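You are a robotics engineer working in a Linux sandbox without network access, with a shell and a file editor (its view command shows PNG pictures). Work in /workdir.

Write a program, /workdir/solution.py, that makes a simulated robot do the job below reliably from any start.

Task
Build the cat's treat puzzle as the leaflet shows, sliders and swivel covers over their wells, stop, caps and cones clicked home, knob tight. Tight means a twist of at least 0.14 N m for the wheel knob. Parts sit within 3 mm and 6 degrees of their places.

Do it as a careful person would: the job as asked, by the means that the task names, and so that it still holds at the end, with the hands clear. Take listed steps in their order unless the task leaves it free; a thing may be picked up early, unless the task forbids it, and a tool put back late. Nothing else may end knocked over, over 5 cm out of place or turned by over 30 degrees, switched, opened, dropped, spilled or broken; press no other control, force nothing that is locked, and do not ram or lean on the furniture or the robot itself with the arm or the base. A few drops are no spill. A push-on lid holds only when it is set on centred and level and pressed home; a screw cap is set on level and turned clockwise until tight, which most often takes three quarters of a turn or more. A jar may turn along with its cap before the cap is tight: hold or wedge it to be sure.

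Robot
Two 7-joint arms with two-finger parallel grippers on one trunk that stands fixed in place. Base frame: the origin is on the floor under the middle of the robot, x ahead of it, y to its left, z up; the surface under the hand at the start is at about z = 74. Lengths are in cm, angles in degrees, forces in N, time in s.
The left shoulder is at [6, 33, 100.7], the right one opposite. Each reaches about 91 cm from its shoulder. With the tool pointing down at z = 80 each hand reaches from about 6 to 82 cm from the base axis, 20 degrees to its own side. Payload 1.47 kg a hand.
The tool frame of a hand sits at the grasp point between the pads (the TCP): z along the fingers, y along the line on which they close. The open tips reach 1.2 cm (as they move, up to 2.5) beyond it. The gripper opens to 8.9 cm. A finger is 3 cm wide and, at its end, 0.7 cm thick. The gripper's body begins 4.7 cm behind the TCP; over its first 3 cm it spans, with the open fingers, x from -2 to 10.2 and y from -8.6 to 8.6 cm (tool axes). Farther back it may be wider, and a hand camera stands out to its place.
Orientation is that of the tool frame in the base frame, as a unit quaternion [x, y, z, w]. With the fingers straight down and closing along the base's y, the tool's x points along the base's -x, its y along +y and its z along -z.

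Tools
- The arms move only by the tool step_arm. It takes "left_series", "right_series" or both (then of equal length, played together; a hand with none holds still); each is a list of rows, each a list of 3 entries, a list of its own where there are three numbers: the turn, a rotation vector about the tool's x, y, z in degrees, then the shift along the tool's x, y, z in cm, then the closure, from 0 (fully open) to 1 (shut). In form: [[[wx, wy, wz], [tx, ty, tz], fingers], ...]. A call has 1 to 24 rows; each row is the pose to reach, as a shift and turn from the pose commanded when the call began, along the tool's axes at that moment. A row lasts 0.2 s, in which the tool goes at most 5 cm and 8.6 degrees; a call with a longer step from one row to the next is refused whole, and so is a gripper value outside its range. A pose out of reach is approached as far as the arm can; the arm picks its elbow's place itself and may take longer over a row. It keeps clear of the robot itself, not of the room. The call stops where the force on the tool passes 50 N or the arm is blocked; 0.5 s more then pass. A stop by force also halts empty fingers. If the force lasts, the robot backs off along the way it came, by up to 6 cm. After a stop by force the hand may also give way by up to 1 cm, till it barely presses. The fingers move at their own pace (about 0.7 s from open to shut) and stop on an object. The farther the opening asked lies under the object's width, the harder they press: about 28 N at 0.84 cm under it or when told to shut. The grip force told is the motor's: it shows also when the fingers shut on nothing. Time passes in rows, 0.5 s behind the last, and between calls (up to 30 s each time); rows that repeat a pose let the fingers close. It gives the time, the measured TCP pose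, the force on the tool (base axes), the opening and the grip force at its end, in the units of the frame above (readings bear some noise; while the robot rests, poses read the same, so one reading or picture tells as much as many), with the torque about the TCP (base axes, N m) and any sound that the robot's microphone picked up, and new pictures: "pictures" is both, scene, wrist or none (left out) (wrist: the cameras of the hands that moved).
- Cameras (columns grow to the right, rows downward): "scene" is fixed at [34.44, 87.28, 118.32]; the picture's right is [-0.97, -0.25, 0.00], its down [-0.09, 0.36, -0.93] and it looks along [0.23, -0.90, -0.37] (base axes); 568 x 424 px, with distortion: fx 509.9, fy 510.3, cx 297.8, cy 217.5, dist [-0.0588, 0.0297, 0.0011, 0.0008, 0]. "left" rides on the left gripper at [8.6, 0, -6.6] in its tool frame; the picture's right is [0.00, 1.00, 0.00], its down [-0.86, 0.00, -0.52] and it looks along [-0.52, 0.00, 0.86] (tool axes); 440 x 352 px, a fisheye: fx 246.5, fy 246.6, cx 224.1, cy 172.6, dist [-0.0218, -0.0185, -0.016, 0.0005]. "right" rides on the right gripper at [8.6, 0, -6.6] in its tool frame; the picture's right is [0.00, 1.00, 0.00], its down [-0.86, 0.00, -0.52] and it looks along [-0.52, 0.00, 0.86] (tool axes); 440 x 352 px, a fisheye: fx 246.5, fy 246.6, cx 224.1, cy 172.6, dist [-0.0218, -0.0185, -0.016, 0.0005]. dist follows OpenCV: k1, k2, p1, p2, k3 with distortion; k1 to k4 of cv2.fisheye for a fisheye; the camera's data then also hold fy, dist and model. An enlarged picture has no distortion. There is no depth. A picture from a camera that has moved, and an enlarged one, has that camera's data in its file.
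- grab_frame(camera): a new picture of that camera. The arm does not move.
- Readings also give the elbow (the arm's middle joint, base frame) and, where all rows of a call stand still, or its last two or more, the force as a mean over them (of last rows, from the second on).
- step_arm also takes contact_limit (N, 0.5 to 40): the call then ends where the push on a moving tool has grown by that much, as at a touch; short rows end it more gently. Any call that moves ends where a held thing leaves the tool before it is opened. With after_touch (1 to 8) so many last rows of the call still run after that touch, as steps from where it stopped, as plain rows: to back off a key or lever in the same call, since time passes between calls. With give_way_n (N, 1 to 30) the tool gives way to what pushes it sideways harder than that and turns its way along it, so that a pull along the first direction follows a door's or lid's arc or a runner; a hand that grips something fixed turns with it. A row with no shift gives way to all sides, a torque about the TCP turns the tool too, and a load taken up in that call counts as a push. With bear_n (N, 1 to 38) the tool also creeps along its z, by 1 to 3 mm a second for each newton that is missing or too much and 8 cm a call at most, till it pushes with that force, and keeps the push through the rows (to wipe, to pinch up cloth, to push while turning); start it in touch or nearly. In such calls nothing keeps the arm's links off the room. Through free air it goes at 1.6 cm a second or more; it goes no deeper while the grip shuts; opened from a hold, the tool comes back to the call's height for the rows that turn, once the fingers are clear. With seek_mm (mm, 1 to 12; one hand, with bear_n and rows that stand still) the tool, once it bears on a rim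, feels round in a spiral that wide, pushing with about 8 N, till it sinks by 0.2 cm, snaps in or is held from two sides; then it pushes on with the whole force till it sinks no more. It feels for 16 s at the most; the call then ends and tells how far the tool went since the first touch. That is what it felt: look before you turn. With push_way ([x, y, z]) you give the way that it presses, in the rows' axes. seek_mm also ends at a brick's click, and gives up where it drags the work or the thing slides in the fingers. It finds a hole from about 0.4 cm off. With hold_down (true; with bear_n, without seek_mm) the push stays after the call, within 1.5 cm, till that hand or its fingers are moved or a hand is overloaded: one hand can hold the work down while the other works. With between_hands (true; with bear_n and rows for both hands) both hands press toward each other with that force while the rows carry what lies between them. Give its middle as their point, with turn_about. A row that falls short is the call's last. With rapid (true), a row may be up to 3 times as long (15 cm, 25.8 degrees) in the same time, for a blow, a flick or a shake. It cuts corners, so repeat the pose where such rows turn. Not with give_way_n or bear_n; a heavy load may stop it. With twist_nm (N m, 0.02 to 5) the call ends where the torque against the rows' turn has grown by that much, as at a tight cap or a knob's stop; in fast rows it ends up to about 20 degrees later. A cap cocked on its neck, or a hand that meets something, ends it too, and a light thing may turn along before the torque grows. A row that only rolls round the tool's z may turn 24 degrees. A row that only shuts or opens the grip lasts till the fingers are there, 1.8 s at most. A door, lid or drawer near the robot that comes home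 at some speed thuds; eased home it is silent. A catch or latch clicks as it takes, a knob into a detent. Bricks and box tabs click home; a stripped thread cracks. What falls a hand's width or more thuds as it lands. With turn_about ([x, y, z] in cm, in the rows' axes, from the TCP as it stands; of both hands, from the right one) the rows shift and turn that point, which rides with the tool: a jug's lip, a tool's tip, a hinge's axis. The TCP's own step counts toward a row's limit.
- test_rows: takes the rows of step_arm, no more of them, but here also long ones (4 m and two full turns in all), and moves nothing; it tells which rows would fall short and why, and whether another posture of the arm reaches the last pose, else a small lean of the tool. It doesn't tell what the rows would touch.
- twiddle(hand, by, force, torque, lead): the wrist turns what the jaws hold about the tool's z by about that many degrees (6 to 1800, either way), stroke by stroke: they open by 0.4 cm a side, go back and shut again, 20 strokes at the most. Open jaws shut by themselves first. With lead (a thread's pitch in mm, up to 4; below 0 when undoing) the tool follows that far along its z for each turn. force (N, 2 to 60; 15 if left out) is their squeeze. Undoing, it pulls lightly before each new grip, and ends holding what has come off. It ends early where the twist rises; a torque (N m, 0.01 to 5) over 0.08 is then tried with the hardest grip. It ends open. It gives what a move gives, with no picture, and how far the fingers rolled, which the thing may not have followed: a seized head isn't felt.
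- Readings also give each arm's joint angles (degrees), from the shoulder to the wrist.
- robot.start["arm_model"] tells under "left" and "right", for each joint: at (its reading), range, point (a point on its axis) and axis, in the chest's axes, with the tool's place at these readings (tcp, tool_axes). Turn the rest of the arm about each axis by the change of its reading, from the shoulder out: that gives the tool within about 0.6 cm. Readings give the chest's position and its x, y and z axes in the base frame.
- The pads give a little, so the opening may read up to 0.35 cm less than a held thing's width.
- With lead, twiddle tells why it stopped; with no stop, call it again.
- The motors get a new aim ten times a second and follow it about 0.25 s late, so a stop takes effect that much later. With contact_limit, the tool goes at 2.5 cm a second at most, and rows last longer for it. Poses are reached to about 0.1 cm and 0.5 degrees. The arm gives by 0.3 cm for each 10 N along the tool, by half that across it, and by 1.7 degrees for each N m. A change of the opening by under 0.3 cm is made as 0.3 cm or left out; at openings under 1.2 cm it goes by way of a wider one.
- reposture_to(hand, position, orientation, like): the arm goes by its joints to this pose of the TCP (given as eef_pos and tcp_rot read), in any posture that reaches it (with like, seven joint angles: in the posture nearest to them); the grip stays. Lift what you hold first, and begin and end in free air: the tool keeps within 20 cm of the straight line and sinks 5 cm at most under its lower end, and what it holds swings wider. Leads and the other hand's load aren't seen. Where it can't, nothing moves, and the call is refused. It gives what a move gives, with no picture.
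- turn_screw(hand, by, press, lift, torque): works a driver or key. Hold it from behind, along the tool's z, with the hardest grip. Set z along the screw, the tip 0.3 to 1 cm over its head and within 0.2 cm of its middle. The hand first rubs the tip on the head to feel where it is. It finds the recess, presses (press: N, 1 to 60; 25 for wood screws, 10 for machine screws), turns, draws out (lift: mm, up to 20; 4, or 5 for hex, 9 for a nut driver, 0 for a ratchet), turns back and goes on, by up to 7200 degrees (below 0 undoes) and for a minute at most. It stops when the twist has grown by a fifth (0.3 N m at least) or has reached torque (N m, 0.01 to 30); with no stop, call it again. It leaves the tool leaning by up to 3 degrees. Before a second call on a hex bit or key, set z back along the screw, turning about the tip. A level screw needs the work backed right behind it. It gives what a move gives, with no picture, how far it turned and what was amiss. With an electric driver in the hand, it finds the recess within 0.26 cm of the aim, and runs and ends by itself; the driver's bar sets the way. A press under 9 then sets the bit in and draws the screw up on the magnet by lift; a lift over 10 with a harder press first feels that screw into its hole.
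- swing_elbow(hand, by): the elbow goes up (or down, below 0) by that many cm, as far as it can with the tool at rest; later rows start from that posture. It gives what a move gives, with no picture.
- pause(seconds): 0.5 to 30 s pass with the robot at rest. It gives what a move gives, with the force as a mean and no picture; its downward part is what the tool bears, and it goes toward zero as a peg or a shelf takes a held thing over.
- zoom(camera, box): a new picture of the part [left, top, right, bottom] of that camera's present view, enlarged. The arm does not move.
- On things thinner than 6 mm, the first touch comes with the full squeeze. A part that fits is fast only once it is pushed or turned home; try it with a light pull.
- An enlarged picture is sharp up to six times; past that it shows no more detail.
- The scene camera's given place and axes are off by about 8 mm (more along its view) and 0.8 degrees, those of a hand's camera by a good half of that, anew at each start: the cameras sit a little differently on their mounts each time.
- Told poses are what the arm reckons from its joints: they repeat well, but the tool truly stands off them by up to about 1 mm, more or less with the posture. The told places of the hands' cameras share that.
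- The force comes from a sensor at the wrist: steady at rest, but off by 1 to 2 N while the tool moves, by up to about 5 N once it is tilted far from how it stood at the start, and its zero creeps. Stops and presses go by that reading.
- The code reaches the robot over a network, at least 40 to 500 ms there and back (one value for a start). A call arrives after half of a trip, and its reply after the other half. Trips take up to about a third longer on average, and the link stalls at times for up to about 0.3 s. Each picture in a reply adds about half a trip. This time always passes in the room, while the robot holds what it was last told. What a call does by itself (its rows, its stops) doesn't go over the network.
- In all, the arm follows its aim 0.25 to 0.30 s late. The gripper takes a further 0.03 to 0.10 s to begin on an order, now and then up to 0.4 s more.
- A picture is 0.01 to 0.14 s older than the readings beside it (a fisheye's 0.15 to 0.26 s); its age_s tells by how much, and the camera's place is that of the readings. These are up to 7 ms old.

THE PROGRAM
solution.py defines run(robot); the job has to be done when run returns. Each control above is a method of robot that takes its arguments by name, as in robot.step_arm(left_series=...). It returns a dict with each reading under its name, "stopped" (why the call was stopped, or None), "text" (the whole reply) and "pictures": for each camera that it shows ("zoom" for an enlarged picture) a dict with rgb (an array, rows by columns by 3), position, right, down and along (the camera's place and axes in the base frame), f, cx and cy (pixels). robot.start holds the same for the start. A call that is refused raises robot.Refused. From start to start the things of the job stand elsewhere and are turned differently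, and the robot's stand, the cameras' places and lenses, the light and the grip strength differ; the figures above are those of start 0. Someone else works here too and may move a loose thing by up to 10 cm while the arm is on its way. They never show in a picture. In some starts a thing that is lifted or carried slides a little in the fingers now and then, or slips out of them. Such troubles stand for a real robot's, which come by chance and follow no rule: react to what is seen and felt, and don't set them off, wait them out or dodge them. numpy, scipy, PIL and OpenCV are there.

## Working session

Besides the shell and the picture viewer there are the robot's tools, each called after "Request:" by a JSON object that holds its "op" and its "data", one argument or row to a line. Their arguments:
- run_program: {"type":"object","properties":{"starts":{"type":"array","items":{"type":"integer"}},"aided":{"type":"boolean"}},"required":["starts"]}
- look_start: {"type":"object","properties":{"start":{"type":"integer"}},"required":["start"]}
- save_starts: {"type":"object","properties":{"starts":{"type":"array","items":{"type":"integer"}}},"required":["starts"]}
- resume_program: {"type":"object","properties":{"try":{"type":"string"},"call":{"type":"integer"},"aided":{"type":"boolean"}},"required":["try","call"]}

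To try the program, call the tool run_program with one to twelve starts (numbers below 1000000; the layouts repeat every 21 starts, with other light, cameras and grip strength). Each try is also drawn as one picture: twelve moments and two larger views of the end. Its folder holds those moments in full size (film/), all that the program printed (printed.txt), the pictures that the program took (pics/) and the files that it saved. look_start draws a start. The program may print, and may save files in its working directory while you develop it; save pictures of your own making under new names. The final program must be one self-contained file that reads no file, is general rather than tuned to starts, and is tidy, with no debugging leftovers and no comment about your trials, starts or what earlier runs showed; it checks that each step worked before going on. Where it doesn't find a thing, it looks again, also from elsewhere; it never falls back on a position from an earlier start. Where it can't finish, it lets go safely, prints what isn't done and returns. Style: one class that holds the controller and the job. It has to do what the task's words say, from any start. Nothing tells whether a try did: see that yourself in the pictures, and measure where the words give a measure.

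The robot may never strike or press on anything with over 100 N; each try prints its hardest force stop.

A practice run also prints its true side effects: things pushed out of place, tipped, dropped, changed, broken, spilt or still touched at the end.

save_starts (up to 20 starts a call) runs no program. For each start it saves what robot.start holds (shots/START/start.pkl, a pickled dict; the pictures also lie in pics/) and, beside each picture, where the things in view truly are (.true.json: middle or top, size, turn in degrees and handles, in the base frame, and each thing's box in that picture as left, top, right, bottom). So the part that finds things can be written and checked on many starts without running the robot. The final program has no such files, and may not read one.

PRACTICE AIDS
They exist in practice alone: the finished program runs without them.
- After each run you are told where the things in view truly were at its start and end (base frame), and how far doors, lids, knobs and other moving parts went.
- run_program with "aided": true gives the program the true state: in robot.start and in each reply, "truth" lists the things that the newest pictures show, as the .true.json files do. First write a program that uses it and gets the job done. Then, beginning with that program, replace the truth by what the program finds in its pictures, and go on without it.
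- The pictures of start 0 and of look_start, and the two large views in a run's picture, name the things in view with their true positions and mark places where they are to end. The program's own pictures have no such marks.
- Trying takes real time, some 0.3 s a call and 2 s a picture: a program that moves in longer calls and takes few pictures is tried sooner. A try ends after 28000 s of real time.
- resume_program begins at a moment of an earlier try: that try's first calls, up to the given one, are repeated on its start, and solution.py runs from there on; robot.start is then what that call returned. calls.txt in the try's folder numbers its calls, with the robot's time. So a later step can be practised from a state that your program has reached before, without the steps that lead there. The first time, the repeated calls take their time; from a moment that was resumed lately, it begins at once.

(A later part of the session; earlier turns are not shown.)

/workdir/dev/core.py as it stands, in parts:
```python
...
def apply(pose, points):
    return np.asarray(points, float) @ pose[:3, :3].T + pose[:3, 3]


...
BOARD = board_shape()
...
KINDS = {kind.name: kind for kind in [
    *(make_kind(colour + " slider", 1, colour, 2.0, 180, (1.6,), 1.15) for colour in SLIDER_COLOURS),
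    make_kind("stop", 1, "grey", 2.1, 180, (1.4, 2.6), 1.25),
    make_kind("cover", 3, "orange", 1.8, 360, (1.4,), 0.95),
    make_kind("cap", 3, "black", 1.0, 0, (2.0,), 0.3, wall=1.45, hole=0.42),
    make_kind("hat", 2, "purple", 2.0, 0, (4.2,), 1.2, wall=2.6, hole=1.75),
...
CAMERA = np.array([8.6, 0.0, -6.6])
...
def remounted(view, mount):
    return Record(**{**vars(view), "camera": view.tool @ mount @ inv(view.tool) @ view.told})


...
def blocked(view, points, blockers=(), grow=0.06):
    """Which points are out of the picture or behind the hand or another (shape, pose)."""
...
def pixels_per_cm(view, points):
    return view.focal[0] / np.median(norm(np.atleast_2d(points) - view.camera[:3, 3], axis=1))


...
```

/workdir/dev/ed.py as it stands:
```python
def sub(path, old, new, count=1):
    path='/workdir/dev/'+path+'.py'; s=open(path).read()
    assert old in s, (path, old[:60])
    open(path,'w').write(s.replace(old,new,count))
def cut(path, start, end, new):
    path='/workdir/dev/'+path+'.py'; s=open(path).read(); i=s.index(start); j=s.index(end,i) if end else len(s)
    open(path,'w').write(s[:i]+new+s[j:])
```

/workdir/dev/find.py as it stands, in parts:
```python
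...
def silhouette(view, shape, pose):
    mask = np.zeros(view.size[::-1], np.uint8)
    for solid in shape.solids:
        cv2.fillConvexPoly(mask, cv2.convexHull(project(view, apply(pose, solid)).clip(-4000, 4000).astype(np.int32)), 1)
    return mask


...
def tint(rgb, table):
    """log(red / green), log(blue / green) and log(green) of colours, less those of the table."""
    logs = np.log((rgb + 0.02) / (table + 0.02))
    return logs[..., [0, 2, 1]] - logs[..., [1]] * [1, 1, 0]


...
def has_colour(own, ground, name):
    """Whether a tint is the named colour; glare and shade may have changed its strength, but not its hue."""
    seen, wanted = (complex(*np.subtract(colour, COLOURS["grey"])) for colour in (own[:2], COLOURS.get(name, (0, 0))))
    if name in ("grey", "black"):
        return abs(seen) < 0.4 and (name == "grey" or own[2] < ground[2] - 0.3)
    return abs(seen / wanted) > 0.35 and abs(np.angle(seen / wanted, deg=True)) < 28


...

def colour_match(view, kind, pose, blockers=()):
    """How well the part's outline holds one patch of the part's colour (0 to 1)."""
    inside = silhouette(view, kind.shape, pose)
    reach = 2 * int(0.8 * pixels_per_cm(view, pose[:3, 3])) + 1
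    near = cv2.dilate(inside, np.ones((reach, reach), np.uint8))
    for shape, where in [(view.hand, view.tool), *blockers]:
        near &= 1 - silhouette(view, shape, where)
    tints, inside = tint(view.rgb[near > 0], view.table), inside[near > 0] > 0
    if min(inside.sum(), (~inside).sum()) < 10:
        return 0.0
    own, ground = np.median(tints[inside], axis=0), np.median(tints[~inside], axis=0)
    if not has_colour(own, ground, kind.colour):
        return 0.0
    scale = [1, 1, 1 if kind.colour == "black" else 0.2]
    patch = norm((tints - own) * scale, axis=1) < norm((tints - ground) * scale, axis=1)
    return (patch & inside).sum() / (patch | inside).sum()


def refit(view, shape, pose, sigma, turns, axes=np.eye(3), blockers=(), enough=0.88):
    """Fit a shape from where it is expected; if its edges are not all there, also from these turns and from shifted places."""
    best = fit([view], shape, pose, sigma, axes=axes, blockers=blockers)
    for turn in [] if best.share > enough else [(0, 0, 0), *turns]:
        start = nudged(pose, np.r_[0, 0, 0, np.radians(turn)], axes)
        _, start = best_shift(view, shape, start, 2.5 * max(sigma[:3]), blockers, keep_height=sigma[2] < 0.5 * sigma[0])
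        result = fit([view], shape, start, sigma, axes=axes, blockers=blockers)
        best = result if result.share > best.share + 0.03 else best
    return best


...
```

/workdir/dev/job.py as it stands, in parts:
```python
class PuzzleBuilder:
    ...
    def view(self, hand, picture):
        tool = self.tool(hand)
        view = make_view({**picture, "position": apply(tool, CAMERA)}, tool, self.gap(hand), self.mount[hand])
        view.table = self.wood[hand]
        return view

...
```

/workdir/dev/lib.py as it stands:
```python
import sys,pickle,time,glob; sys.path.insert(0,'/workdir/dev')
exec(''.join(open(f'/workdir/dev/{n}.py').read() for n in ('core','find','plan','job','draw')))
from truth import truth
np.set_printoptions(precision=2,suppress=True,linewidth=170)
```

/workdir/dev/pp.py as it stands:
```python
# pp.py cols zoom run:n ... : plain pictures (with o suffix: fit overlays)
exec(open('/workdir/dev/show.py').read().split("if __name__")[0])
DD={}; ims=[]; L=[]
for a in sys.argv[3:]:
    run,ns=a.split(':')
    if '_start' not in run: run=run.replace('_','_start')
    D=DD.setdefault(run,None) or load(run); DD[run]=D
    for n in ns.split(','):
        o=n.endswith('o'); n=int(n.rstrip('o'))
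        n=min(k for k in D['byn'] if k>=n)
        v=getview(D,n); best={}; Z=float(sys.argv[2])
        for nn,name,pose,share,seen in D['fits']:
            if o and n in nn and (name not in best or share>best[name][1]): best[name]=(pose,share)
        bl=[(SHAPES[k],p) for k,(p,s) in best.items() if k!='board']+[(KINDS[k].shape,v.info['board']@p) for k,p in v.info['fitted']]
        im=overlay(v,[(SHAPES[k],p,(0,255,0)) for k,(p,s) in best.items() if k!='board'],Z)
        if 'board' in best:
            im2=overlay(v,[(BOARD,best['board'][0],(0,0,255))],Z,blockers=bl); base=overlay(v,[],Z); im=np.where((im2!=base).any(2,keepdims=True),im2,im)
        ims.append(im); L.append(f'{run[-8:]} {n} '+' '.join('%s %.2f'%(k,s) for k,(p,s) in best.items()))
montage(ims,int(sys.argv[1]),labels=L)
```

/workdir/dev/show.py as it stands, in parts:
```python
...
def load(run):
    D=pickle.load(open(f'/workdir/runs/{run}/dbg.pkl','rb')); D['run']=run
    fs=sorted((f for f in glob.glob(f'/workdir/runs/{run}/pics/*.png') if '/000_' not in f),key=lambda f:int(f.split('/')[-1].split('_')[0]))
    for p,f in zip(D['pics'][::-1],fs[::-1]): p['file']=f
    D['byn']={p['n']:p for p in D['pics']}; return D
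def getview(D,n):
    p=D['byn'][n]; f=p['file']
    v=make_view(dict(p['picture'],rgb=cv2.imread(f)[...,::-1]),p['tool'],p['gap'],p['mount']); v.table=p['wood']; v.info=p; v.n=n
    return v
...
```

Request:
{"op": "run_program", "data": {
  "starts": [6,1,3,7]
}}

```text
start 6: the program ran to its end; ended at 1696 s after 1109 calls; force stops 0; side effects: none; picture: runs/014_start6/film.png
truly, at the start (base frame, cm): puzzle board middle [66.0, 4.5, 77.0], turned -90.0 degrees; red slider middle [69.2, 34.2, 75.3], turned 124.0 degrees; yellow slider middle [75.0, 25.6, 75.3], turned 24.0 degrees; green slider middle [46.2, 16.1, 75.3], turned -66.0 degrees; blue slider middle [46.2, 39.8, 75.3], turned -105.0 degrees; swivel cover middle [36.9, 27.5, 75.2], turned 103.0 degrees; swivel cover middle [92.0, 30.8, 75.2], turned -119.0 degrees; swivel cover middle [37.9, 13.6, 75.2], turned -24.0 degrees; treat hat middle [45.4, 4.2, 75.4], turned -4.0 degrees; treat hat middle [50.2, -24.5, 75.4], turned 147.0 degrees; treat wheel middle [58.9, -24.9, 75.3], turned 179.0 degrees; track stop middle [36.0, -9.7, 75.3], turned 77.0 degrees; pin cap middle [64.5, 47.1, 74.8], turned -126.0 degrees; pin cap middle [67.5, 28.5, 74.8], turned 75.0 degrees; pin cap middle [73.2, 50.6, 74.8], turned 24.0 degrees; paw cone middle [70.9, -15.6, 75.1], turned 62.0 degrees
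truly, at the end (base frame, cm): puzzle board middle [65.9, 4.6, 77.0], turned -90.0 degrees; red slider middle [63.7, 6.6, 77.5], turned 79.0 degrees; yellow slider middle [75.0, 25.6, 75.3], turned 24.0 degrees; green slider middle [46.2, 16.1, 75.3], turned -66.0 degrees; blue slider middle [46.2, 39.8, 75.3], turned -105.0 degrees; swivel cover middle [72.0, 16.7, 77.4], turned -90.0 degrees; swivel cover middle [92.0, 30.8, 75.2], turned -119.0 degrees; swivel cover middle [37.9, 13.6, 75.2], turned -24.0 degrees; treat hat middle [45.4, 4.2, 75.4], turned -4.0 degrees; treat hat middle [64.7, 16.3, 77.6], turned 99.0 degrees; treat wheel middle [71.4, -3.2, 77.5], turned 116.0 degrees; track stop middle [36.0, -9.7, 75.3], turned 77.0 degrees; pin cap middle [64.5, 47.1, 74.8], turned -126.0 degrees; pin cap middle [74.3, 16.8, 77.8], turned 82.0 degrees; pin cap middle [73.2, 50.6, 74.8], turned 24.0 degrees; paw cone middle [70.9, -15.6, 75.1], turned 62.0 degrees
red slider False 275; cover True 312; cap True 362; hat True 418; cone False 1002; wheel True 1069; knob True 1109;

start 1: the program ran to its end; ended at 1442 s after 748 calls; force stops 0; side effects: none; picture: runs/014_start1/film.png
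truly, at the start (base frame, cm): puzzle board middle [55.1, 5.1, 77.0], turned 7.0 degrees; red slider middle [65.0, 24.4, 75.3], turned -153.0 degrees; yellow slider middle [58.0, 29.7, 75.3], turned -74.0 degrees; green slider middle [74.2, 26.4, 75.3], turned 36.0 degrees; blue slider middle [77.7, 34.2, 75.3], turned 111.0 degrees; swivel cover middle [50.1, 45.7, 75.2], turned 36.0 degrees; swivel cover middle [37.7, 28.5, 75.2], turned -67.0 degrees; swivel cover middle [71.8, 41.8, 75.2], turned -84.0 degrees; treat hat middle [41.8, -12.1, 75.4], turned 7.0 degrees; treat hat middle [50.3, -24.1, 75.4], turned 175.0 degrees; treat wheel middle [82.6, -25.2, 75.3], turned -128.0 degrees; track stop middle [48.2, -39.2, 75.3], turned 150.0 degrees; pin cap middle [76.0, 12.5, 74.8], turned 67.0 degrees; pin cap middle [50.4, 29.6, 74.8], turned 81.0 degrees; pin cap middle [69.3, 32.7, 74.8], turned 138.0 degrees; paw cone middle [71.2, -16.9, 75.1], turned 47.0 degrees
truly, at the end (base frame, cm): puzzle board middle [55.1, 5.2, 77.0], turned 7.0 degrees; red slider middle [63.6, 24.8, 75.4], turned -102.0 degrees; yellow slider middle [58.0, 29.7, 75.3], turned -74.0 degrees; green slider middle [74.2, 26.4, 75.3], turned 36.0 degrees; blue slider middle [77.7, 34.2, 75.3], turned 111.0 degrees; swivel cover middle [50.1, 45.7, 75.2], turned 36.0 degrees; swivel cover middle [42.3, 9.6, 77.4], turned 7.0 degrees; swivel cover middle [71.8, 41.8, 75.2], turned -84.0 degrees; treat hat middle [41.8, -12.1, 75.4], turned 7.0 degrees; treat hat middle [43.7, -3.7, 78.6], turned -115.0 degrees; treat wheel middle [62.2, 11.5, 77.5], turned -87.0 degrees; track stop middle [48.2, -39.2, 75.3], turned 150.0 degrees; pin cap middle [76.0, 12.5, 74.8], turned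 67.0 degrees; pin cap middle [42.5, 18.8, 75.0], turned 36.0 degrees; pin cap middle [42.0, 12.0, 77.8], turned 73.0 degrees; paw cone middle [55.9, 3.5, 78.2], turned -89.0 degrees
red slider False 313; cover True 356; cap True 406; hat False 593; cone True 668; wheel True 706; knob True 748;

start 3: the program ran to its end; ended at 1290 s after 667 calls; force stops 0; side effects: none; picture: runs/014_start3/film.png
truly, at the start (base frame, cm): puzzle board middle [47.8, -5.4, 77.0], turned 5.0 degrees; red slider middle [71.5, -4.9, 75.3], turned -14.0 degrees; yellow slider middle [56.1, 34.3, 75.3], turned 33.0 degrees; green slider middle [84.4, 23.8, 75.3], turned 104.0 degrees; blue slider middle [44.0, 19.6, 75.3], turned -19.0 degrees; swivel cover middle [69.6, 10.7, 75.2], turned 159.0 degrees; swivel cover middle [66.4, 37.0, 75.2], turned -160.0 degrees; swivel cover middle [61.8, 22.3, 75.2], turned -74.0 degrees; treat hat middle [87.8, -31.1, 75.4], turned 13.0 degrees; treat hat middle [58.1, -40.0, 75.4], turned 163.0 degrees; treat wheel middle [42.7, -42.7, 75.3], turned -65.0 degrees; track stop middle [72.7, -35.5, 75.3], turned -104.0 degrees; pin cap middle [70.3, 28.0, 74.8], turned -140.0 degrees; pin cap middle [62.1, 16.0, 74.8], turned -105.0 degrees; pin cap middle [69.3, 19.4, 74.8], turned 169.0 degrees; paw cone middle [71.8, -21.3, 75.1], turned -148.0 degrees
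truly, at the end (base frame, cm): puzzle board middle [47.8, -5.4, 77.0], turned 5.0 degrees; red slider middle [69.3, -10.2, 75.4], turned 178.0 degrees; yellow slider middle [56.1, 34.3, 75.3], turned 33.0 degrees; green slider middle [84.4, 23.8, 75.3], turned 104.0 degrees; blue slider middle [44.0, 19.6, 75.3], turned -19.0 degrees; swivel cover middle [69.6, 10.7, 75.2], turned 159.0 degrees; swivel cover middle [66.4, 37.0, 75.2], turned -160.0 degrees; swivel cover middle [35.0, -0.4, 77.4], turned 5.0 degrees; treat hat middle [36.2, -7.7, 77.6], turned -85.0 degrees; treat hat middle [44.7, -18.8, 76.1], turned 122.0 degrees; treat wheel middle [55.1, 0.8, 77.5], turned -58.0 degrees; track stop middle [72.7, -35.5, 75.3], turned -104.0 degrees; pin cap middle [70.3, 28.0, 74.8], turned -140.0 degrees; pin cap middle [56.6, 15.8, 74.8], turned -105.0 degrees; pin cap middle [34.8, 1.9, 77.8], turned 176.0 degrees; paw cone middle [48.5, -7.1, 78.2], turned -126.0 degrees
red slider False 260; cover True 299; cap True 346; hat True 403; cone True 470; wheel True 503; knob False 667;

start 7: the program ran to its end; ended at 734 s after 462 calls; force stops 0; side effects: none; picture: runs/014_start7/film.png
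truly, at the start (base frame, cm): puzzle board middle [72.5, -5.9, 77.0], turned -91.0 degrees; red slider middle [51.8, 4.3, 75.3], turned -131.0 degrees; yellow slider middle [55.0, 12.9, 75.3], turned -160.0 degrees; green slider middle [88.1, 25.8, 75.3], turned 83.0 degrees; blue slider middle [58.0, 22.3, 75.3], turned 157.0 degrees; swivel cover middle [72.5, 33.8, 75.2], turned -46.0 degrees; swivel cover middle [50.8, 36.3, 75.2], turned -155.0 degrees; swivel cover middle [68.4, 16.9, 75.2], turned -100.0 degrees; treat hat middle [59.6, -28.3, 75.4], turned -146.0 degrees; treat hat middle [56.2, -19.8, 75.4], turned -1.0 degrees; treat wheel middle [84.6, -35.9, 75.3], turned -172.0 degrees; track stop middle [75.2, -30.6, 75.3], turned -122.0 degrees; pin cap middle [78.8, 17.4, 74.8], turned -148.0 degrees; pin cap middle [77.7, 22.6, 74.8], turned 6.0 degrees; pin cap middle [46.0, 18.9, 74.8], turned -5.0 degrees; paw cone middle [50.8, -14.3, 75.1], turned 10.0 degrees
truly, at the end (base frame, cm): puzzle board middle [72.6, -5.8, 77.0], turned -91.0 degrees; red slider middle [65.2, 6.0, 77.5], turned -91.0 degrees; yellow slider middle [55.0, 12.9, 75.3], turned -160.0 degrees; green slider middle [88.1, 25.8, 75.3], turned 83.0 degrees; blue slider middle [58.0, 22.3, 75.3], turned 157.0 degrees; swivel cover middle [78.8, 6.3, 77.4], turned -91.0 degrees; swivel cover middle [69.8, 18.8, 75.7], turned -112.0 degrees; swivel cover middle [68.3, 16.8, 75.2], turned -100.0 degrees; treat hat middle [71.5, 6.1, 77.6], turned 170.0 degrees; treat hat middle [76.0, 16.2, 75.4], turned -49.0 degrees; treat wheel middle [77.9, -13.7, 77.5], turned -124.0 degrees; track stop middle [75.2, -30.6, 75.3], turned -122.0 degrees; pin cap middle [81.1, 6.3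, 77.8], turned 137.0 degrees; pin cap middle [77.7, 22.6, 74.8], turned 6.0 degrees; pin cap middle [44.2, 11.8, 75.0], turned 149.0 degrees; paw cone middle [70.7, -6.4, 78.2], turned 60.0 degrees
red slider True 91; cover True 151; cap True 235; hat True 294; cone True 383; wheel True 417; knob True 462;
```

```bash
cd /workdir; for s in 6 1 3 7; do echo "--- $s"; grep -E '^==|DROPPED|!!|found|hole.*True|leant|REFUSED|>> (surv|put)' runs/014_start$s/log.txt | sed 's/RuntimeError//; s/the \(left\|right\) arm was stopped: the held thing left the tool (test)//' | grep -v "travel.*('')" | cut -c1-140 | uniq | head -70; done
```

```text
--- 6
== red slider #2 t=7
 >> survey #2
 DROPPED #50 red slider [59.6  0.  82.1] [ 4.5 -6.5  5.9]
 found 
 >> survey #58
 >> survey #77
!! fetch #98 ('no red slider could be fetched')
 >> survey #105
!! fetch #124 ('no red slider could be fetched')
 >> survey #131
!! fetch #150 ('no red slider could be fetched')
 >> survey #157
 >> survey #176
!! fetch #197 ('no red slider could be fetched')
 >> survey #204
!! fetch #223 ('no red slider could be fetched')
 >> survey #230
!! fetch #249 ('no red slider could be fetched')
 >> survey #256
!! fetch #275 ('no red slider could be fetched')
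== cover #275 t=538
 DROPPED #284 cover [56.8 21.6 81.5] [-17.1  -9.3   5.2]
 found cov[52.8 20.6 75.2]0.88/0
== cap #312 t=607
 DROPPED #319 cap [71.5 21.4 81.2] [-16.9   5.5   4.9]
 found cap[67.3 27.9 75.2]0.89/25
== hat #362 t=682
 DROPPED #369 hat [61.1  6.5 82.2] [-2.  -5.   5.9]
 found 
 >> survey #377
== cone #418 t=782
 DROPPED #428 cone [ 70.6 -16.3  80.3] [20.8  4.6  4.1]
 found con[77.2 -15.0 75.1]0.94/90
!! insert #595 ('the cone does not go in')
 >> put_aside #596
!! insert #675 ('the cone does not go in')
 >> put_aside #676
!! insert #758 ('the cone does not go in')
 >> put_aside #759
 >> survey #766
!! insert #866 ('the cone does not go in')
 >> put_aside #867
!! align #898 ('something is in the way of the cone')
 >> put_aside #899
!! insert #984 ('the cone does not go in')
 >> put_aside #985
!! align #1002 ('something is in the way of the cone')
== wheel #1002 t=1523
!! grasp #1007 ('the fingers did not close on the wheel')
 found 
 >> survey #1014
 DROPPED #1043 wheel [65.3 -9.6 83.4] [14.2 -0.6  7.2]
 found whe[58.6 -15.3 75.2]0.90/0
== knob #1069 t=1637
 DROPPED #1076 knob [ 72.5 -10.4  82.6] [15.   6.8  6.4]
 found kno[74.2 -17.0 74.9]0.91/0
--- 1
== red slider #2 t=7
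 >> survey #2
 DROPPED #50 red slider [64.9 10.2 84.7] [10.3  3.7  8.4]
 found 
 >> survey #58
!! inspect #82 ('the red slider is not where it was')
 found 
 >> survey #87
!! inspect #111 ('the red slider is not where it was')
 found 
 >> survey #117
 >> survey #136
!! route #157 ('no hand can take the red slider where it lies')
 found 
 >> survey #165
 >> survey #185
!! fetch #206 ('no red slider could be fetched')
 >> survey #206
!! inspect #231 ('the red slider is not where it was')
 found 
 >> survey #236
!! inspect #261 ('the red slider is not where it was')
 found 
 >> survey #272
 >> survey #292
!! route #313 ('no hand can take the red slider where it lies')
== cover #313 t=633
 DROPPED #320 cover [38.1 21.5 80.9] [-14.9  18.2   4.6]
 found cov[38.2 28.2 75.2]0.87/0
== cap #356 t=717
 DROPPED #365 cap [42.2 12.  82.6] [-12.1   8.4   6.4]
 found cap[42.6 18.7 75.0]0.86/21
== hat #406 t=800
 DROPPED #415 hat [43.6  2.4 82. ] [-11.7  -1.3   5.8]
 found hat[43.6 -4.7 76.1]0.76/90
!! route #426 ('no hand can take the hat where it lies')
 found 
 >> survey #436
!! route #458 ('no hand can take the hat where it lies')
 found 
 >> survey #463
!! route #485 ('no hand can take the hat where it lies')
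 found 
 >> survey #490
!! route #512 ('no hand can take the hat where it lies')
 found 
 >> survey #517
!! route #539 ('no hand can take the hat where it lies')
 found 
 >> survey #544
!! route #566 ('no hand can take the hat where it lies')
 found 
 >> survey #571
!! route #593 ('no hand can take the hat where it lies')
== cone #593 t=1172
 DROPPED #600 cone [ 57.5 -22.   80.1] [ -1.  -27.3   3.8]
 found con[65.7 -18.9 75.1]0.92/90
== wheel #668 t=1307
 DROPPED #676 wheel [50.8  2.4 85.8] [-4.7 -2.1  9.5]
 found whe[56.0 -10.4 75.2]0.87/0
== knob #706 t=1375
 DROPPED #715 knob [ 68.  -11.7  81.2] [ 10.8 -18.3   4.9]
 found kno[70.3 -19.7 74.9]0.93/0
--- 3
== red slider #2 t=7
 >> survey #2
 DROPPED #49 red slider [ 56.8 -12.   82.8] [ 8.4 -7.4  6.6]
 found 
 >> survey #61
!! grasp #87 ('the fingers met something over the red slider')
!! inspect #90 ('the red slider is not where it was')
 found 
 >> survey #96
 >> survey #118
!! route #139 ('no hand can take the red slider where it lies')
 found 
 >> survey #147
 >> survey #167
!! fetch #188 ('no red slider could be fetched')
 >> survey #188
!! fetch #209 ('no red slider could be fetched')
 >> survey #209
!! inspect #232 ('the red slider is not where it was')
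 found 
 >> survey #237
!! route #260 ('no hand can take the red slider where it lies')
== cover #260 t=518
 DROPPED #269 cover [47.6  9.8 81. ] [ 1.2 15.1  4.8]
 found cov[54.8 16.3 75.1]0.88/0
== cap #299 t=595
 DROPPED #308 cap [51.6 10.5 80.3] [ 5.3 15.5  4. ]
 found cap[56.5 15.8 74.8]0.85/0
== hat #346 t=684
 DROPPED #355 hat [ 49.9 -28.2  80.8] [  0.2 -22.8   4.6]
 found hat[44.7 -18.8 76.1]0.98/90
== cone #403 t=792
 DROPPED #412 cone [ 51.1 -27.3  79.9] [  1.3 -22.2   3.6]
 found con[52.5 -27.0 75.1]0.91/90
== wheel #470 t=903
 DROPPED #477 wheel [ 49.7 -17.5  83.4] [  0.8 -12.2   7.1]
 found whe[46.8 -25.2 75.2]0.89/0
== knob #503 t=960
!! grasp #508 ('the fingers did not close on the knob')
!! inspect #511 ('the knob is not where it was')
 found kno[62.7 -57.0 74.9]0.94/0
 DROPPED #523 knob [55.   0.7 84.5] [7.7 5.4 8.3]
 found 
 >> survey #533
!! inspect #555 ('the knob is not where it was')
 found kno[70.3 -9.7 77.7]0.66/90
 >> survey #561
!! route #583 ('no hand can take the knob where it lies')
 found 
 >> survey #591
!! route #611 ('no hand can take the knob where it lies')
 found 
 >> survey #619
!! route #639 ('no hand can take the knob where it lies')
 found 
 >> survey #647
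!! route #667 ('no hand can take the knob where it lies')
--- 7
== red slider #2 t=7
 >> survey #2
 DROPPED #53 red slider [ 61.7 -10.   82. ] [  4.3 -10.9   5.8]
 found red[57.6 -3.9 75.3]0.90/0
== cover #91 t=161
 DROPPED #101 cover [72.8 10.9 83. ] [-16.8  -0.    6.8]
 found 
 >> survey #109
== cap #151 t=266
 DROPPED #159 cap [54.5 16.3 80.8] [-22.  -18.3   4.5]
 found cap[41.2 19.0 74.8]0.95/0
  hole cap 0.29 True
== hat #235 t=389
 DROPPED #243 hat [71.3  5.9 82.7] [-11.7  -1.4   6.5]
!! travel #246 ('the left arm was stopped in row 3 (left hand): the held thing left the tool; the commanded pose is now the measured one')
 found 
 >> survey #251
== cone #294 t=489
 DROPPED #302 cone [ 51.7 -15.4  79.9] [  9.9 -20.8   3.7]
 found con[52.6 -16.5 75.2]0.93/90
== wheel #383 t=623
 DROPPED #390 wheel [ 80.8 -25.   82.8] [19.   8.4  6.5]
 found whe[83.4 -32.1 75.3]0.87/0
== knob #417 t=673
 DROPPED #427 knob [ 69.9 -25.8  82. ] [19.9 -2.6  5.7]
 found kno[66.2 -33.0 74.9]0.94/0
```

```bash
cd /workdir; grep -A8 -h 'DROPPED #50\|DROPPED #369' runs/014_start6/log.txt | cut -c1-120; grep -A8 -h 'DROPPED #243' runs/014_start7/log.txt | cut -c1-150; python3 dev/pp.py 4 1 014_6:55,57,374,376 014_1:79,154,423,425 014_3:84,136,580,582 014_7:106,108,248,250
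```

```text
 DROPPED #50 red slider [59.6  0.  82.1] [ 4.5 -6.5  5.9]
!! travel #51 RuntimeError('the left arm was stopped: the held thing left the tool (test)')
 >> recover #51
 #52 r paus seconds=1 [35.96 -39.98 107.99] F [-0.2 -0.4 -0.1] Tz 0.00 gap 0.00  
 look_round #53 red slider [60 0 80]
 found 
 >> survey #58
 parked left [32 17 -8 94 4 44 -3]
stock 18 hat(50,-24)0.95 hat(45,4)0.94 con(49,-41)0.93 con(78,-16)0.91 con(71,-16)0.90 whe(59,-25)0.90 con(74,-34)0.90 c
--
 DROPPED #369 hat [61.1  6.5 82.2] [-2.  -5.   5.9]
!! travel #370 RuntimeError('the left arm was stopped: the held thing left the tool (test)')
 >> recover #370
 #371 r paus seconds=1 [35.98 -40.03 108.04] F [-0.7 0.0 0.5] Tz 0.01 gap 0.00  
 look_round #372 hat [61 6 80]
 found 
 >> survey #377
  elbow #388 swing left [-6 38 127] [14 -36 -19 128 -11 86 -1]
 parked left [45 18 -23 94 10 45 -6]
 DROPPED #243 hat [71.3  5.9 82.7] [-11.7  -1.4   6.5]
 #244 l step  [71.49 6.18 83.36] F [-3.7 1.4 11.3] Tz 0.02 gap 0.00  
!! travel #244 RuntimeError('the left arm was stopped: the held thing left the tool (test)')
 >> recover #244
 #245 r paus seconds=1 [36.00 -40.02 108.08] F [-0.3 0.3 0.0] Tz -0.01 gap 0.00  
 look_round #245 hat [72 6 81]
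 #246 l step  [70.29 8.06 85.58] F [-1.5 -0.7 -0.2] Tz 0.04 gap 0.00 stopped in row 3 (left hand): the held thing left the tool; the commanded pose is
!! travel #246 RuntimeError('the left arm was stopped in row 3 (left hand): the held thing left the tool; the commanded pose is now the measured one')
 >> recover #246
```

View /workdir/v/a.png

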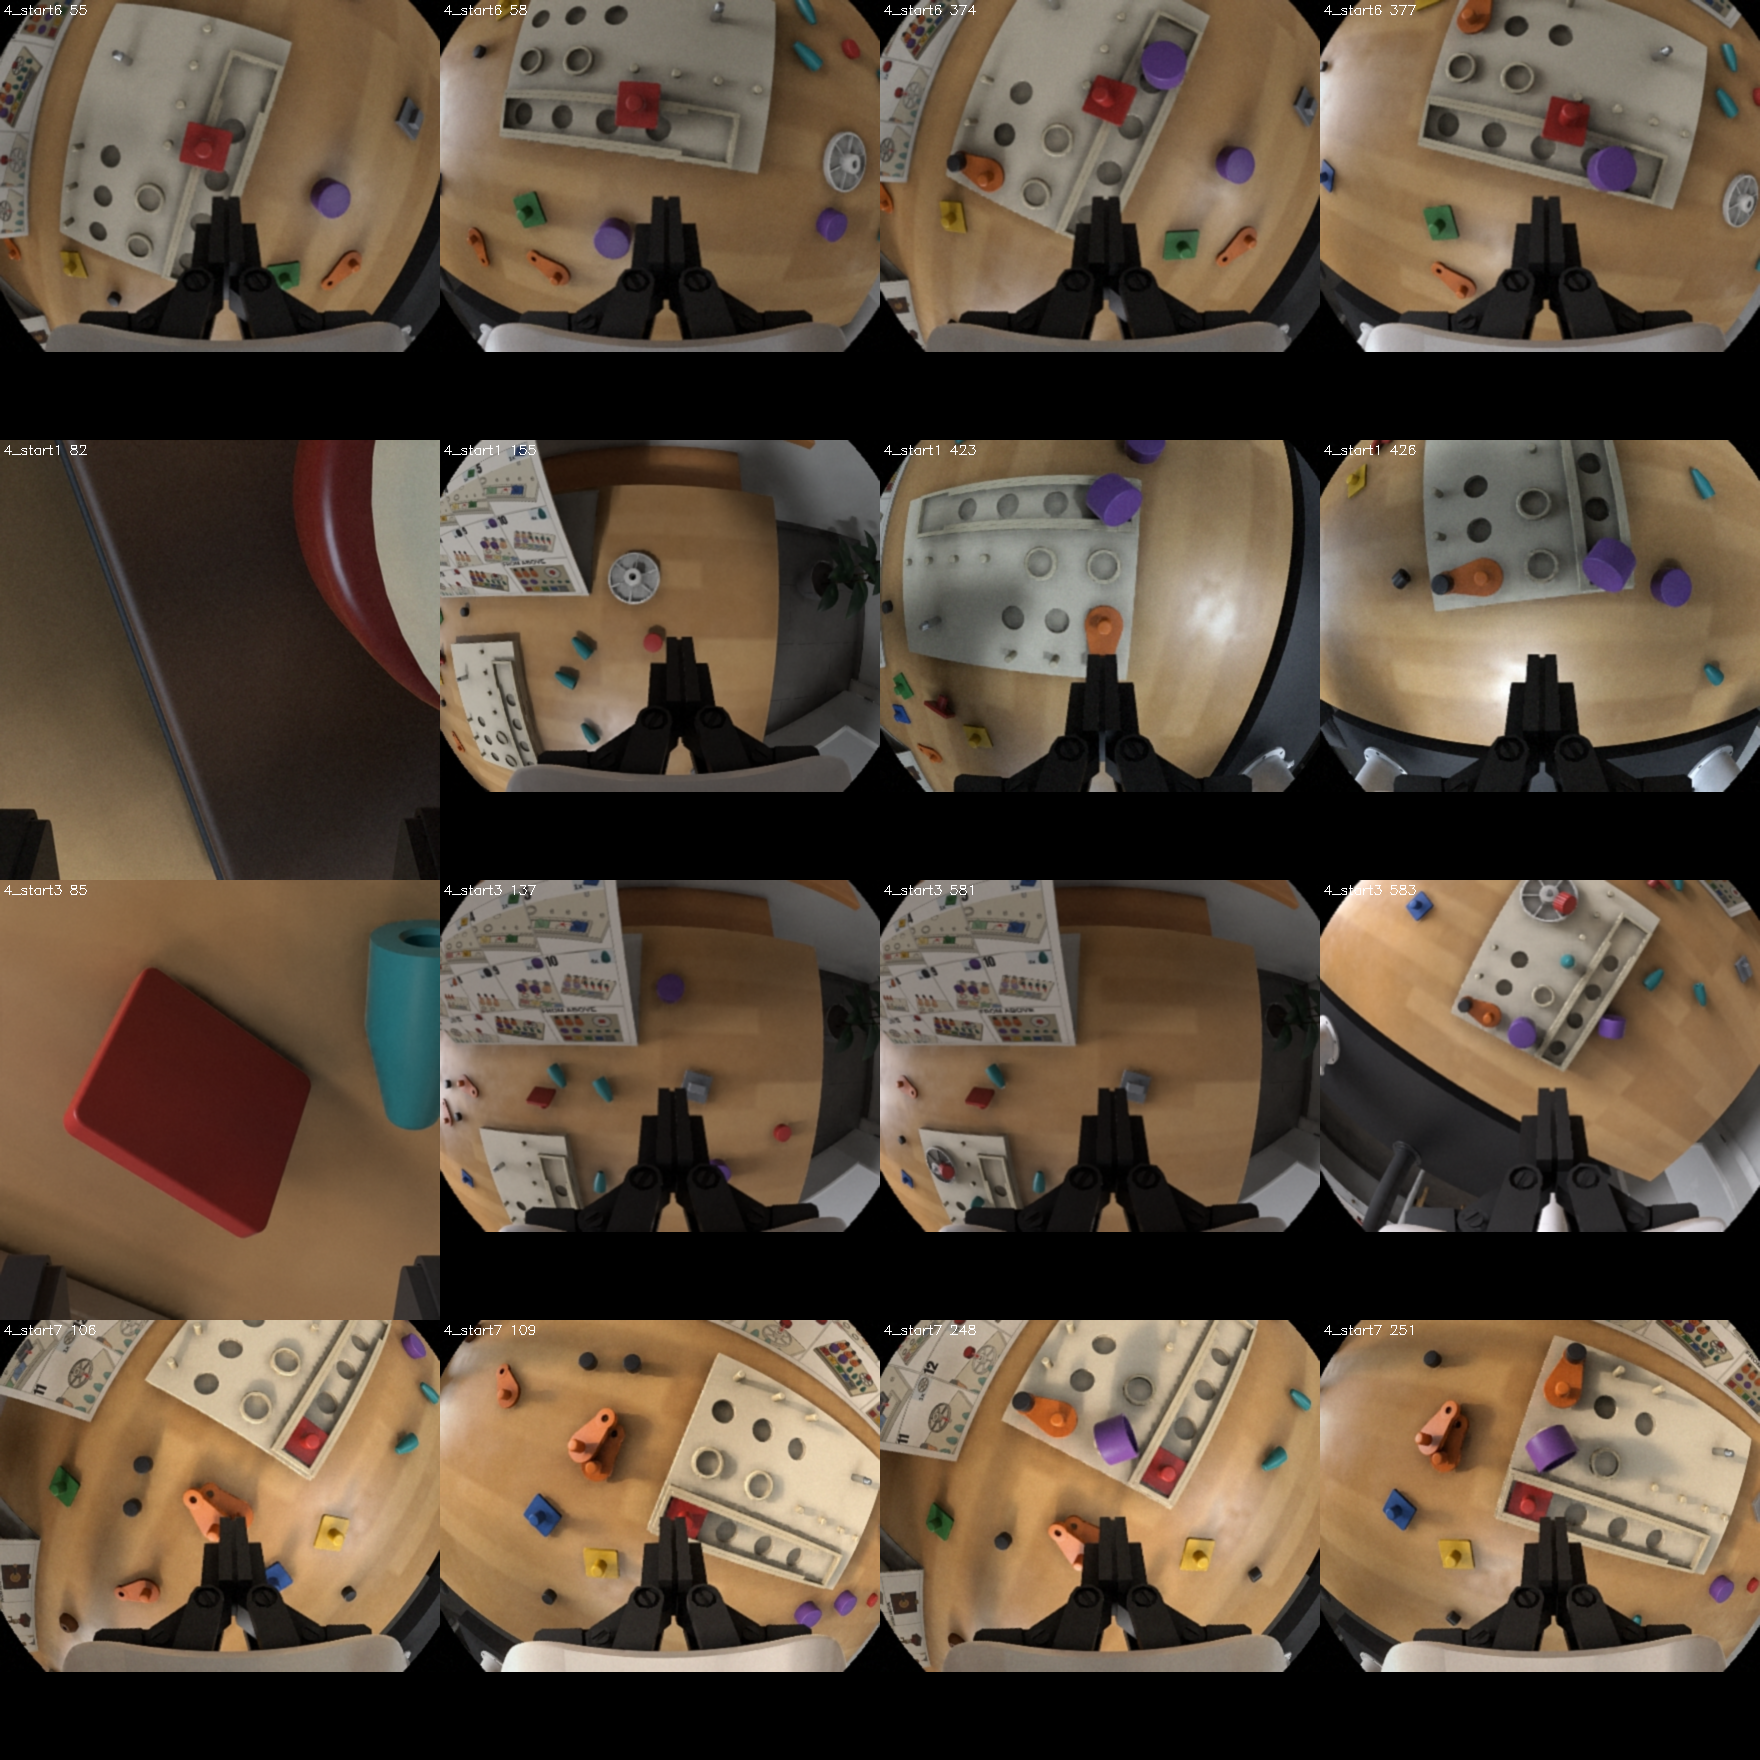

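```bash
cd /workdir; cat > /tmp/t.py <<'EOF'
exec(open('/workdir/dev/show.py').read().split("if __name__")[0])
for run in ('012_start0','012_start6','012_start2','012_start10','014_start1','014_start3','014_start7'):
    D=load(run); acc={}
    ps=[p for p in D['pics'] if len(p['loose'])>15][0]
    ns=[p['n'] for p in D['pics'] if p['picture'].get('dist') is not None and p['n']<ps['n']]
    for n in ns:
        v=getview(D,n); v=remounted(v,D['mount'][v.info['hand']]); v.table=[p for p in D['pics'] if p['hand']==v.info['hand']][-1]['wood']
        T=tint(v.rgb,v.table); hand=silhouette(v,v.hand,v.tool)
        for k,pose in ps['loose']+[('board',ps['board'])]:
            sh=BOARD if k=='board' else KINDS[k].shape
            if blocked(v,pose[None,:3,3])[0]: continue
            m=cv2.erode(silhouette(v,sh,pose),np.ones((3,3),np.uint8))&(1-hand)
            if m.sum()>30: acc.setdefault(k,[]).append(T[m>0])
    print(run)
    for k in ('board','stop','wheel','cap','cover','yellow slider'):
        if k in acc:
            a=np.vstack(acc[k]); print('   %-14s'%k,' '.join('%5.2f..%5.2f..%5.2f |'%tuple(np.percentile(a[:,i],(10,50,90))) for i in range(3)))
EOF
python3 /tmp/t.py
```

```text
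012_start0
   board          -0.22..-0.21..-0.17 |  0.22.. 0.28.. 0.30 | -0.20.. 0.31.. 0.57 |
   stop           -0.28..-0.26..-0.17 |  0.33.. 0.41.. 0.43 | -0.72..-0.28.. 0.10 |
   wheel          -0.25..-0.23..-0.21 |  0.31.. 0.34.. 0.37 | -0.17.. 0.15.. 0.48 |
   cap            -0.24..-0.13.. 0.01 |  0.01.. 0.29.. 0.42 | -1.37..-0.94..-0.45 |
   cover           0.22.. 0.33.. 0.43 | -0.51..-0.21..-0.04 | -0.67..-0.25.. 0.20 |
   yellow slider  -0.05..-0.02.. 0.05 | -1.23..-0.86..-0.43 | -0.32.. 0.08.. 0.33 |
012_start6
   board          -0.21..-0.20..-0.19 |  0.23.. 0.26.. 0.28 | -0.20.. 0.26.. 0.43 |
   stop           -0.28..-0.25..-0.14 |  0.26.. 0.39.. 0.42 | -0.90..-0.33..-0.04 |
   wheel          -0.24..-0.23..-0.21 |  0.32.. 0.34.. 0.35 | -0.17.. 0.08.. 0.41 |
   cap            -0.25..-0.16.. 0.02 |  0.05.. 0.33.. 0.41 | -1.54..-0.86..-0.06 |
   cover           0.22.. 0.32.. 0.45 | -0.54..-0.21..-0.04 | -0.86..-0.33..-0.04 |
   yellow slider  -0.05..-0.01.. 0.04 | -1.11..-0.65..-0.38 | -0.38.. 0.03.. 0.22 |
012_start2
   board          -0.22..-0.21..-0.19 |  0.23.. 0.28.. 0.29 | -0.37.. 0.28.. 0.52 |
   stop           -0.29..-0.28..-0.20 |  0.34.. 0.42.. 0.43 | -0.67..-0.27..-0.01 |
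   wheel          -0.26..-0.25..-0.22 |  0.33.. 0.35.. 0.36 | -0.39.. 0.02.. 0.45 |
   cap            -0.25..-0.16..-0.00 |  0.09.. 0.32.. 0.41 | -1.48..-0.61.. 0.23 |
   cover          -0.01.. 0.26.. 0.41 | -0.46..-0.04.. 0.28 | -0.55..-0.13.. 0.37 |
   yellow slider  -0.06..-0.03.. 0.03 | -1.02..-0.60..-0.30 | -0.38.. 0.15.. 0.37 |
012_start10
   board          -0.21..-0.20..-0.19 |  0.22.. 0.25.. 0.27 | -0.17.. 0.25.. 0.39 |
   stop           -0.27..-0.26..-0.16 |  0.29.. 0.39.. 0.41 | -0.48..-0.14.. 0.10 |
   wheel          -0.24..-0.24..-0.21 |  0.31.. 0.33.. 0.34 | -0.31.. 0.02.. 0.28 |
   cap            -0.25..-0.14.. 0.00 |  0.02.. 0.27.. 0.39 | -1.47..-0.81..-0.23 |
   cover           0.14.. 0.27.. 0.40 | -0.41..-0.06.. 0.13 | -0.64..-0.23.. 0.08 |
   yellow slider  -0.04..-0.02.. 0.05 | -0.97..-0.69..-0.45 | -0.44.. 0.09.. 0.27 |
014_start1
   board          -0.22..-0.21..-0.20 |  0.24.. 0.28.. 0.30 | -0.11.. 0.39.. 0.57 |
   stop           -0.29..-0.27..-0.19 |  0.33.. 0.42.. 0.43 | -0.53..-0.23.. 0.06 |
   wheel          -0.25..-0.24..-0.21 |  0.32.. 0.35.. 0.36 | -0.34.. 0.06.. 0.26 |
   cap            -0.27..-0.16.. 0.02 | -0.01.. 0.29.. 0.42 | -1.79..-1.10..-0.53 |
   cover           0.18.. 0.32.. 0.45 | -0.47..-0.19.. 0.06 | -0.99..-0.42.. 0.01 |
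   yellow slider  -0.06..-0.03.. 0.07 | -1.00..-0.54..-0.16 | -0.65..-0.09.. 0.29 |
014_start3
   board          -0.22..-0.21..-0.18 |  0.20.. 0.26.. 0.28 | -0.38.. 0.20.. 0.45 |
   stop           -0.28..-0.26..-0.18 |  0.31.. 0.40.. 0.41 | -0.53..-0.30..-0.13 |
   wheel          -0.25..-0.23..-0.21 |  0.31.. 0.33.. 0.35 | -0.27.. 0.00.. 0.42 |
   cap            -0.24..-0.14.. 0.03 | -0.01.. 0.29.. 0.40 | -1.52..-0.90..-0.52 |
   cover           0.19.. 0.35.. 0.44 | -0.50..-0.29.. 0.05 | -0.79..-0.30..-0.05 |
   yellow slider  -0.13..-0.03.. 0.02 | -1.01..-0.74.. 0.10 | -0.27.. 0.17.. 0.44 |
014_start7
   board          -0.17..-0.16..-0.14 |  0.19.. 0.23.. 0.26 | -0.35.. 0.22.. 0.39 |
   stop           -0.22..-0.19..-0.12 |  0.26.. 0.35.. 0.38 | -0.54..-0.22..-0.04 |
   wheel          -0.20..-0.18..-0.14 |  0.25.. 0.30.. 0.33 | -0.35..-0.02.. 0.34 |
   cap            -0.23..-0.11.. 0.07 | -0.06.. 0.26.. 0.41 | -1.76..-1.02..-0.56 |
   cover           0.20.. 0.35.. 0.46 | -0.52..-0.21.. 0.03 | -0.95..-0.28..-0.06 |
   yellow slider  -0.03.. 0.00.. 0.10 | -1.15..-0.71..-0.47 | -0.57.. 0.02.. 0.28 |
```

```bash
cd /workdir; for n in core find plan job; do cp dev/$n.py dev/${n}_v3.py; done; cat > /tmp/e.py <<'EOF'
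exec(open('/workdir/dev/ed.py').read())
# colour_match: blockers only count where they stand in front
cut('find',"def colour_match(","def refit(",'''def colour_match(view, kind, pose, blockers=()):
    """How well the part's outline holds one patch of the part's colour (0 to 1)."""
    inside = silhouette(view, kind.shape, pose)
    reach = 2 * int(0.8 * pixels_per_cm(view, pose[:3, 3])) + 1
    near = cv2.dilate(inside, np.ones((reach, reach), np.uint8))
    for shape, where in [(view.hand, view.tool), *blockers]:
        if shape is not BOARD or pose[2, 3] < where[2, 3] - 0.3 and apply(pose, kind.shape.centre)[2] < where[2, 3]:
            near &= 1 - silhouette(view, shape, where)
    tints, inside = tint(view.rgb[near > 0], view.table), inside[near > 0] > 0
    if min(inside.sum(), (~inside).sum()) < 10:
        return 0.0
    own, ground = np.median(tints[inside], axis=0), np.median(tints[~inside], axis=0)
    if not has_colour(own, ground, kind.colour):
        return 0.0
    scale = [1, 1, 1 if kind.colour == "black" else 0.2]
    patch = norm((tints - own) * scale, axis=1) < norm((tints - ground) * scale, axis=1)
    return (patch & inside).sum() / (patch | inside).sum()


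''')
EOF
python3 /tmp/e.py; cat dev/draw.py dev/mont.py | head -50; python3 - <<'EOF'
exec(open('/workdir/dev/show.py').read().split("if __name__")[0])
for r,a,b in (('014_start6',50,77),('014_start6',369,397),('014_start1',50,80),('014_start1',415,457),('014_start3',49,92),('014_start3',523,585),('014_start7',101,130),('014_start7',243,272)):
    D=load(r); print(r,[(p['n'],'w' if p['picture'].get('dist') is not None else 'z',*np.round(apply(p['tool'],CAMERA)).astype(int)[:2].tolist()) for p in D['pics'] if a<=p['n']<=b])
EOF
```

```text
def overlay(view,items,zoom=2,crop=None,blockers=()):
    im=cv2.resize((view.rgb[...,::-1]*255).astype(np.uint8),None,fx=zoom,fy=zoom,interpolation=cv2.INTER_CUBIC)
    for shape,pose,col in items:
        i=visible_edges(view,shape,pose,blockers)
        for u,v in (project(view,apply(pose,shape.points[i]))+.5)*zoom-.5:
            cv2.circle(im,(int(u*16),int(v*16)),10,col,-1,cv2.LINE_AA,4)
    if crop is not None:
        c,r=crop; u,v=((project(view,np.array(c))+.5)*zoom).astype(int)
        im=np.pad(im,((r,r),(r,r),(0,0)))[max(v,0):v+2*r,max(u,0):u+2*r]
    return im
def montage(ims,cols,path='v/a.png',labels=None):
    H=max(i.shape[0] for i in ims);W=max(i.shape[1] for i in ims)
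    M=np.zeros(((len(ims)+cols-1)//cols*H,cols*W,3),np.uint8)
    for k,i in enumerate(ims):
        i=np.ascontiguousarray(i)
        if labels: cv2.putText(i,labels[k],(3,14),0,0.45,(255,255,255),1)
        M[k//cols*H:k//cols*H+i.shape[0],k%cols*W:k%cols*W+i.shape[1]]=i
    cv2.imwrite(path,M)
import sys,cv2,numpy as np
# mont.py out cols scale [rot] files...
out,cols,sc=sys.argv[1],int(sys.argv[2]),float(sys.argv[3]); fs=sys.argv[4:]
rot=False
if fs[0]=='rot': rot=True; fs=fs[1:]
ims=[cv2.imread(f) for f in fs]
if rot: ims=[i[::-1,::-1].copy() for i in ims]
ims=[cv2.resize(i,None,fx=sc,fy=sc,interpolation=cv2.INTER_CUBIC if sc>1 else cv2.INTER_AREA) for i in ims]
H=max(i.shape[0] for i in ims);W=max(i.shape[1] for i in ims)
rows=(len(ims)+cols-1)//cols
M=np.zeros((rows*H,cols*W,3),np.uint8)
for k,(i,f) in enumerate(zip(ims,fs)):
    cv2.putText(i,f.split('/')[-1][:-4],(3,14),0,0.45,(0,0,255),1)
    M[k//cols*H:k//cols*H+i.shape[0],k%cols*W:k%cols*W+i.shape[1]]=i
cv2.imwrite(out,M)
014_start6 [(55, 'w', 60, 0), (58, 'w', 60, 0), (60, 'w', 47, 34), (62, 'w', 60, 46), (64, 'w', 78, 31), (66, 'w', 70, 3), (71, 'w', 47, -34), (73, 'w', 60, -46), (75, 'w', 78, -31), (77, 'w', 48, -4)]
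014_start6 [(374, 'w', 61, 6), (377, 'w', 61, 6), (379, 'w', 47, 34), (381, 'w', 60, 46), (383, 'w', 78, 31), (385, 'w', 70, 3), (391, 'w', 47, -34), (393, 'w', 60, -46), (395, 'w', 78, -31), (397, 'w', 48, -4)]
014_start1 [(55, 'w', 65, 10), (58, 'w', 65, 10), (60, 'w', 47, 34), (62, 'w', 60, 46), (64, 'w', 78, 31), (66, 'w', 70, 3), (71, 'w', 47, -34), (73, 'w', 60, -46), (75, 'w', 78, -31), (77, 'w', 48, -4)]
014_start1 [(423, 'w', 44, 2), (426, 'w', 44, 2), (433, 'w', 44, -5), (436, 'w', 44, -5), (441, 'w', 47, 34), (443, 'w', 60, 46), (445, 'w', 78, 31), (447, 'w', 70, 3), (452, 'w', 47, -34), (454, 'w', 60, -46), (456, 'w', 78, -31)]
014_start3 [(58, 'w', 57, -12), (61, 'w', 57, -12), (66, 'w', 47, 34), (68, 'w', 60, 46), (70, 'w', 78, 31), (72, 'w', 70, 3), (77, 'w', 47, -34), (79, 'w', 60, -46), (81, 'w', 78, -31), (83, 'w', 48, -4), (85, 'z', 77, -6), (90, 'z', 75, -3)]
014_start3 [(530, 'w', 55, 1), (533, 'w', 55, 0), (535, 'w', 47, 34), (537, 'w', 60, 46), (539, 'w', 78, 31), (541, 'w', 70, 3), (547, 'w', 47, -34), (549, 'w', 60, -46), (551, 'w', 78, -31), (553, 'w', 48, -4), (555, 'z', 76, -3), (558, 'w', 70, -9), (561, 'w', 70, -10), (566, 'w', 47, 34), (568, 'w', 60, 46), (570, 'w', 78, 31), (572, 'w', 70, 3), (577, 'w', 47, -34), (579, 'w', 60, -46), (581, 'w', 78, -31), (583, 'w', 48, -4)]
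014_start7 [(106, 'w', 72, 10), (109, 'w', 72, 10), (111, 'w', 47, 34), (113, 'w', 60, 46), (115, 'w', 78, 31), (117, 'w', 70, 3), (123, 'w', 47, -34), (125, 'w', 60, -46), (127, 'w', 78, -31), (129, 'w', 48, -4)]
014_start7 [(248, 'w', 72, 6), (251, 'w', 72, 6), (253, 'w', 47, 34), (255, 'w', 60, 46), (257, 'w', 78, 31), (259, 'w', 70, 3), (265, 'w', 47, -34), (267, 'w', 60, -46), (269, 'w', 78, -31), (271, 'w', 48, -4)]
```

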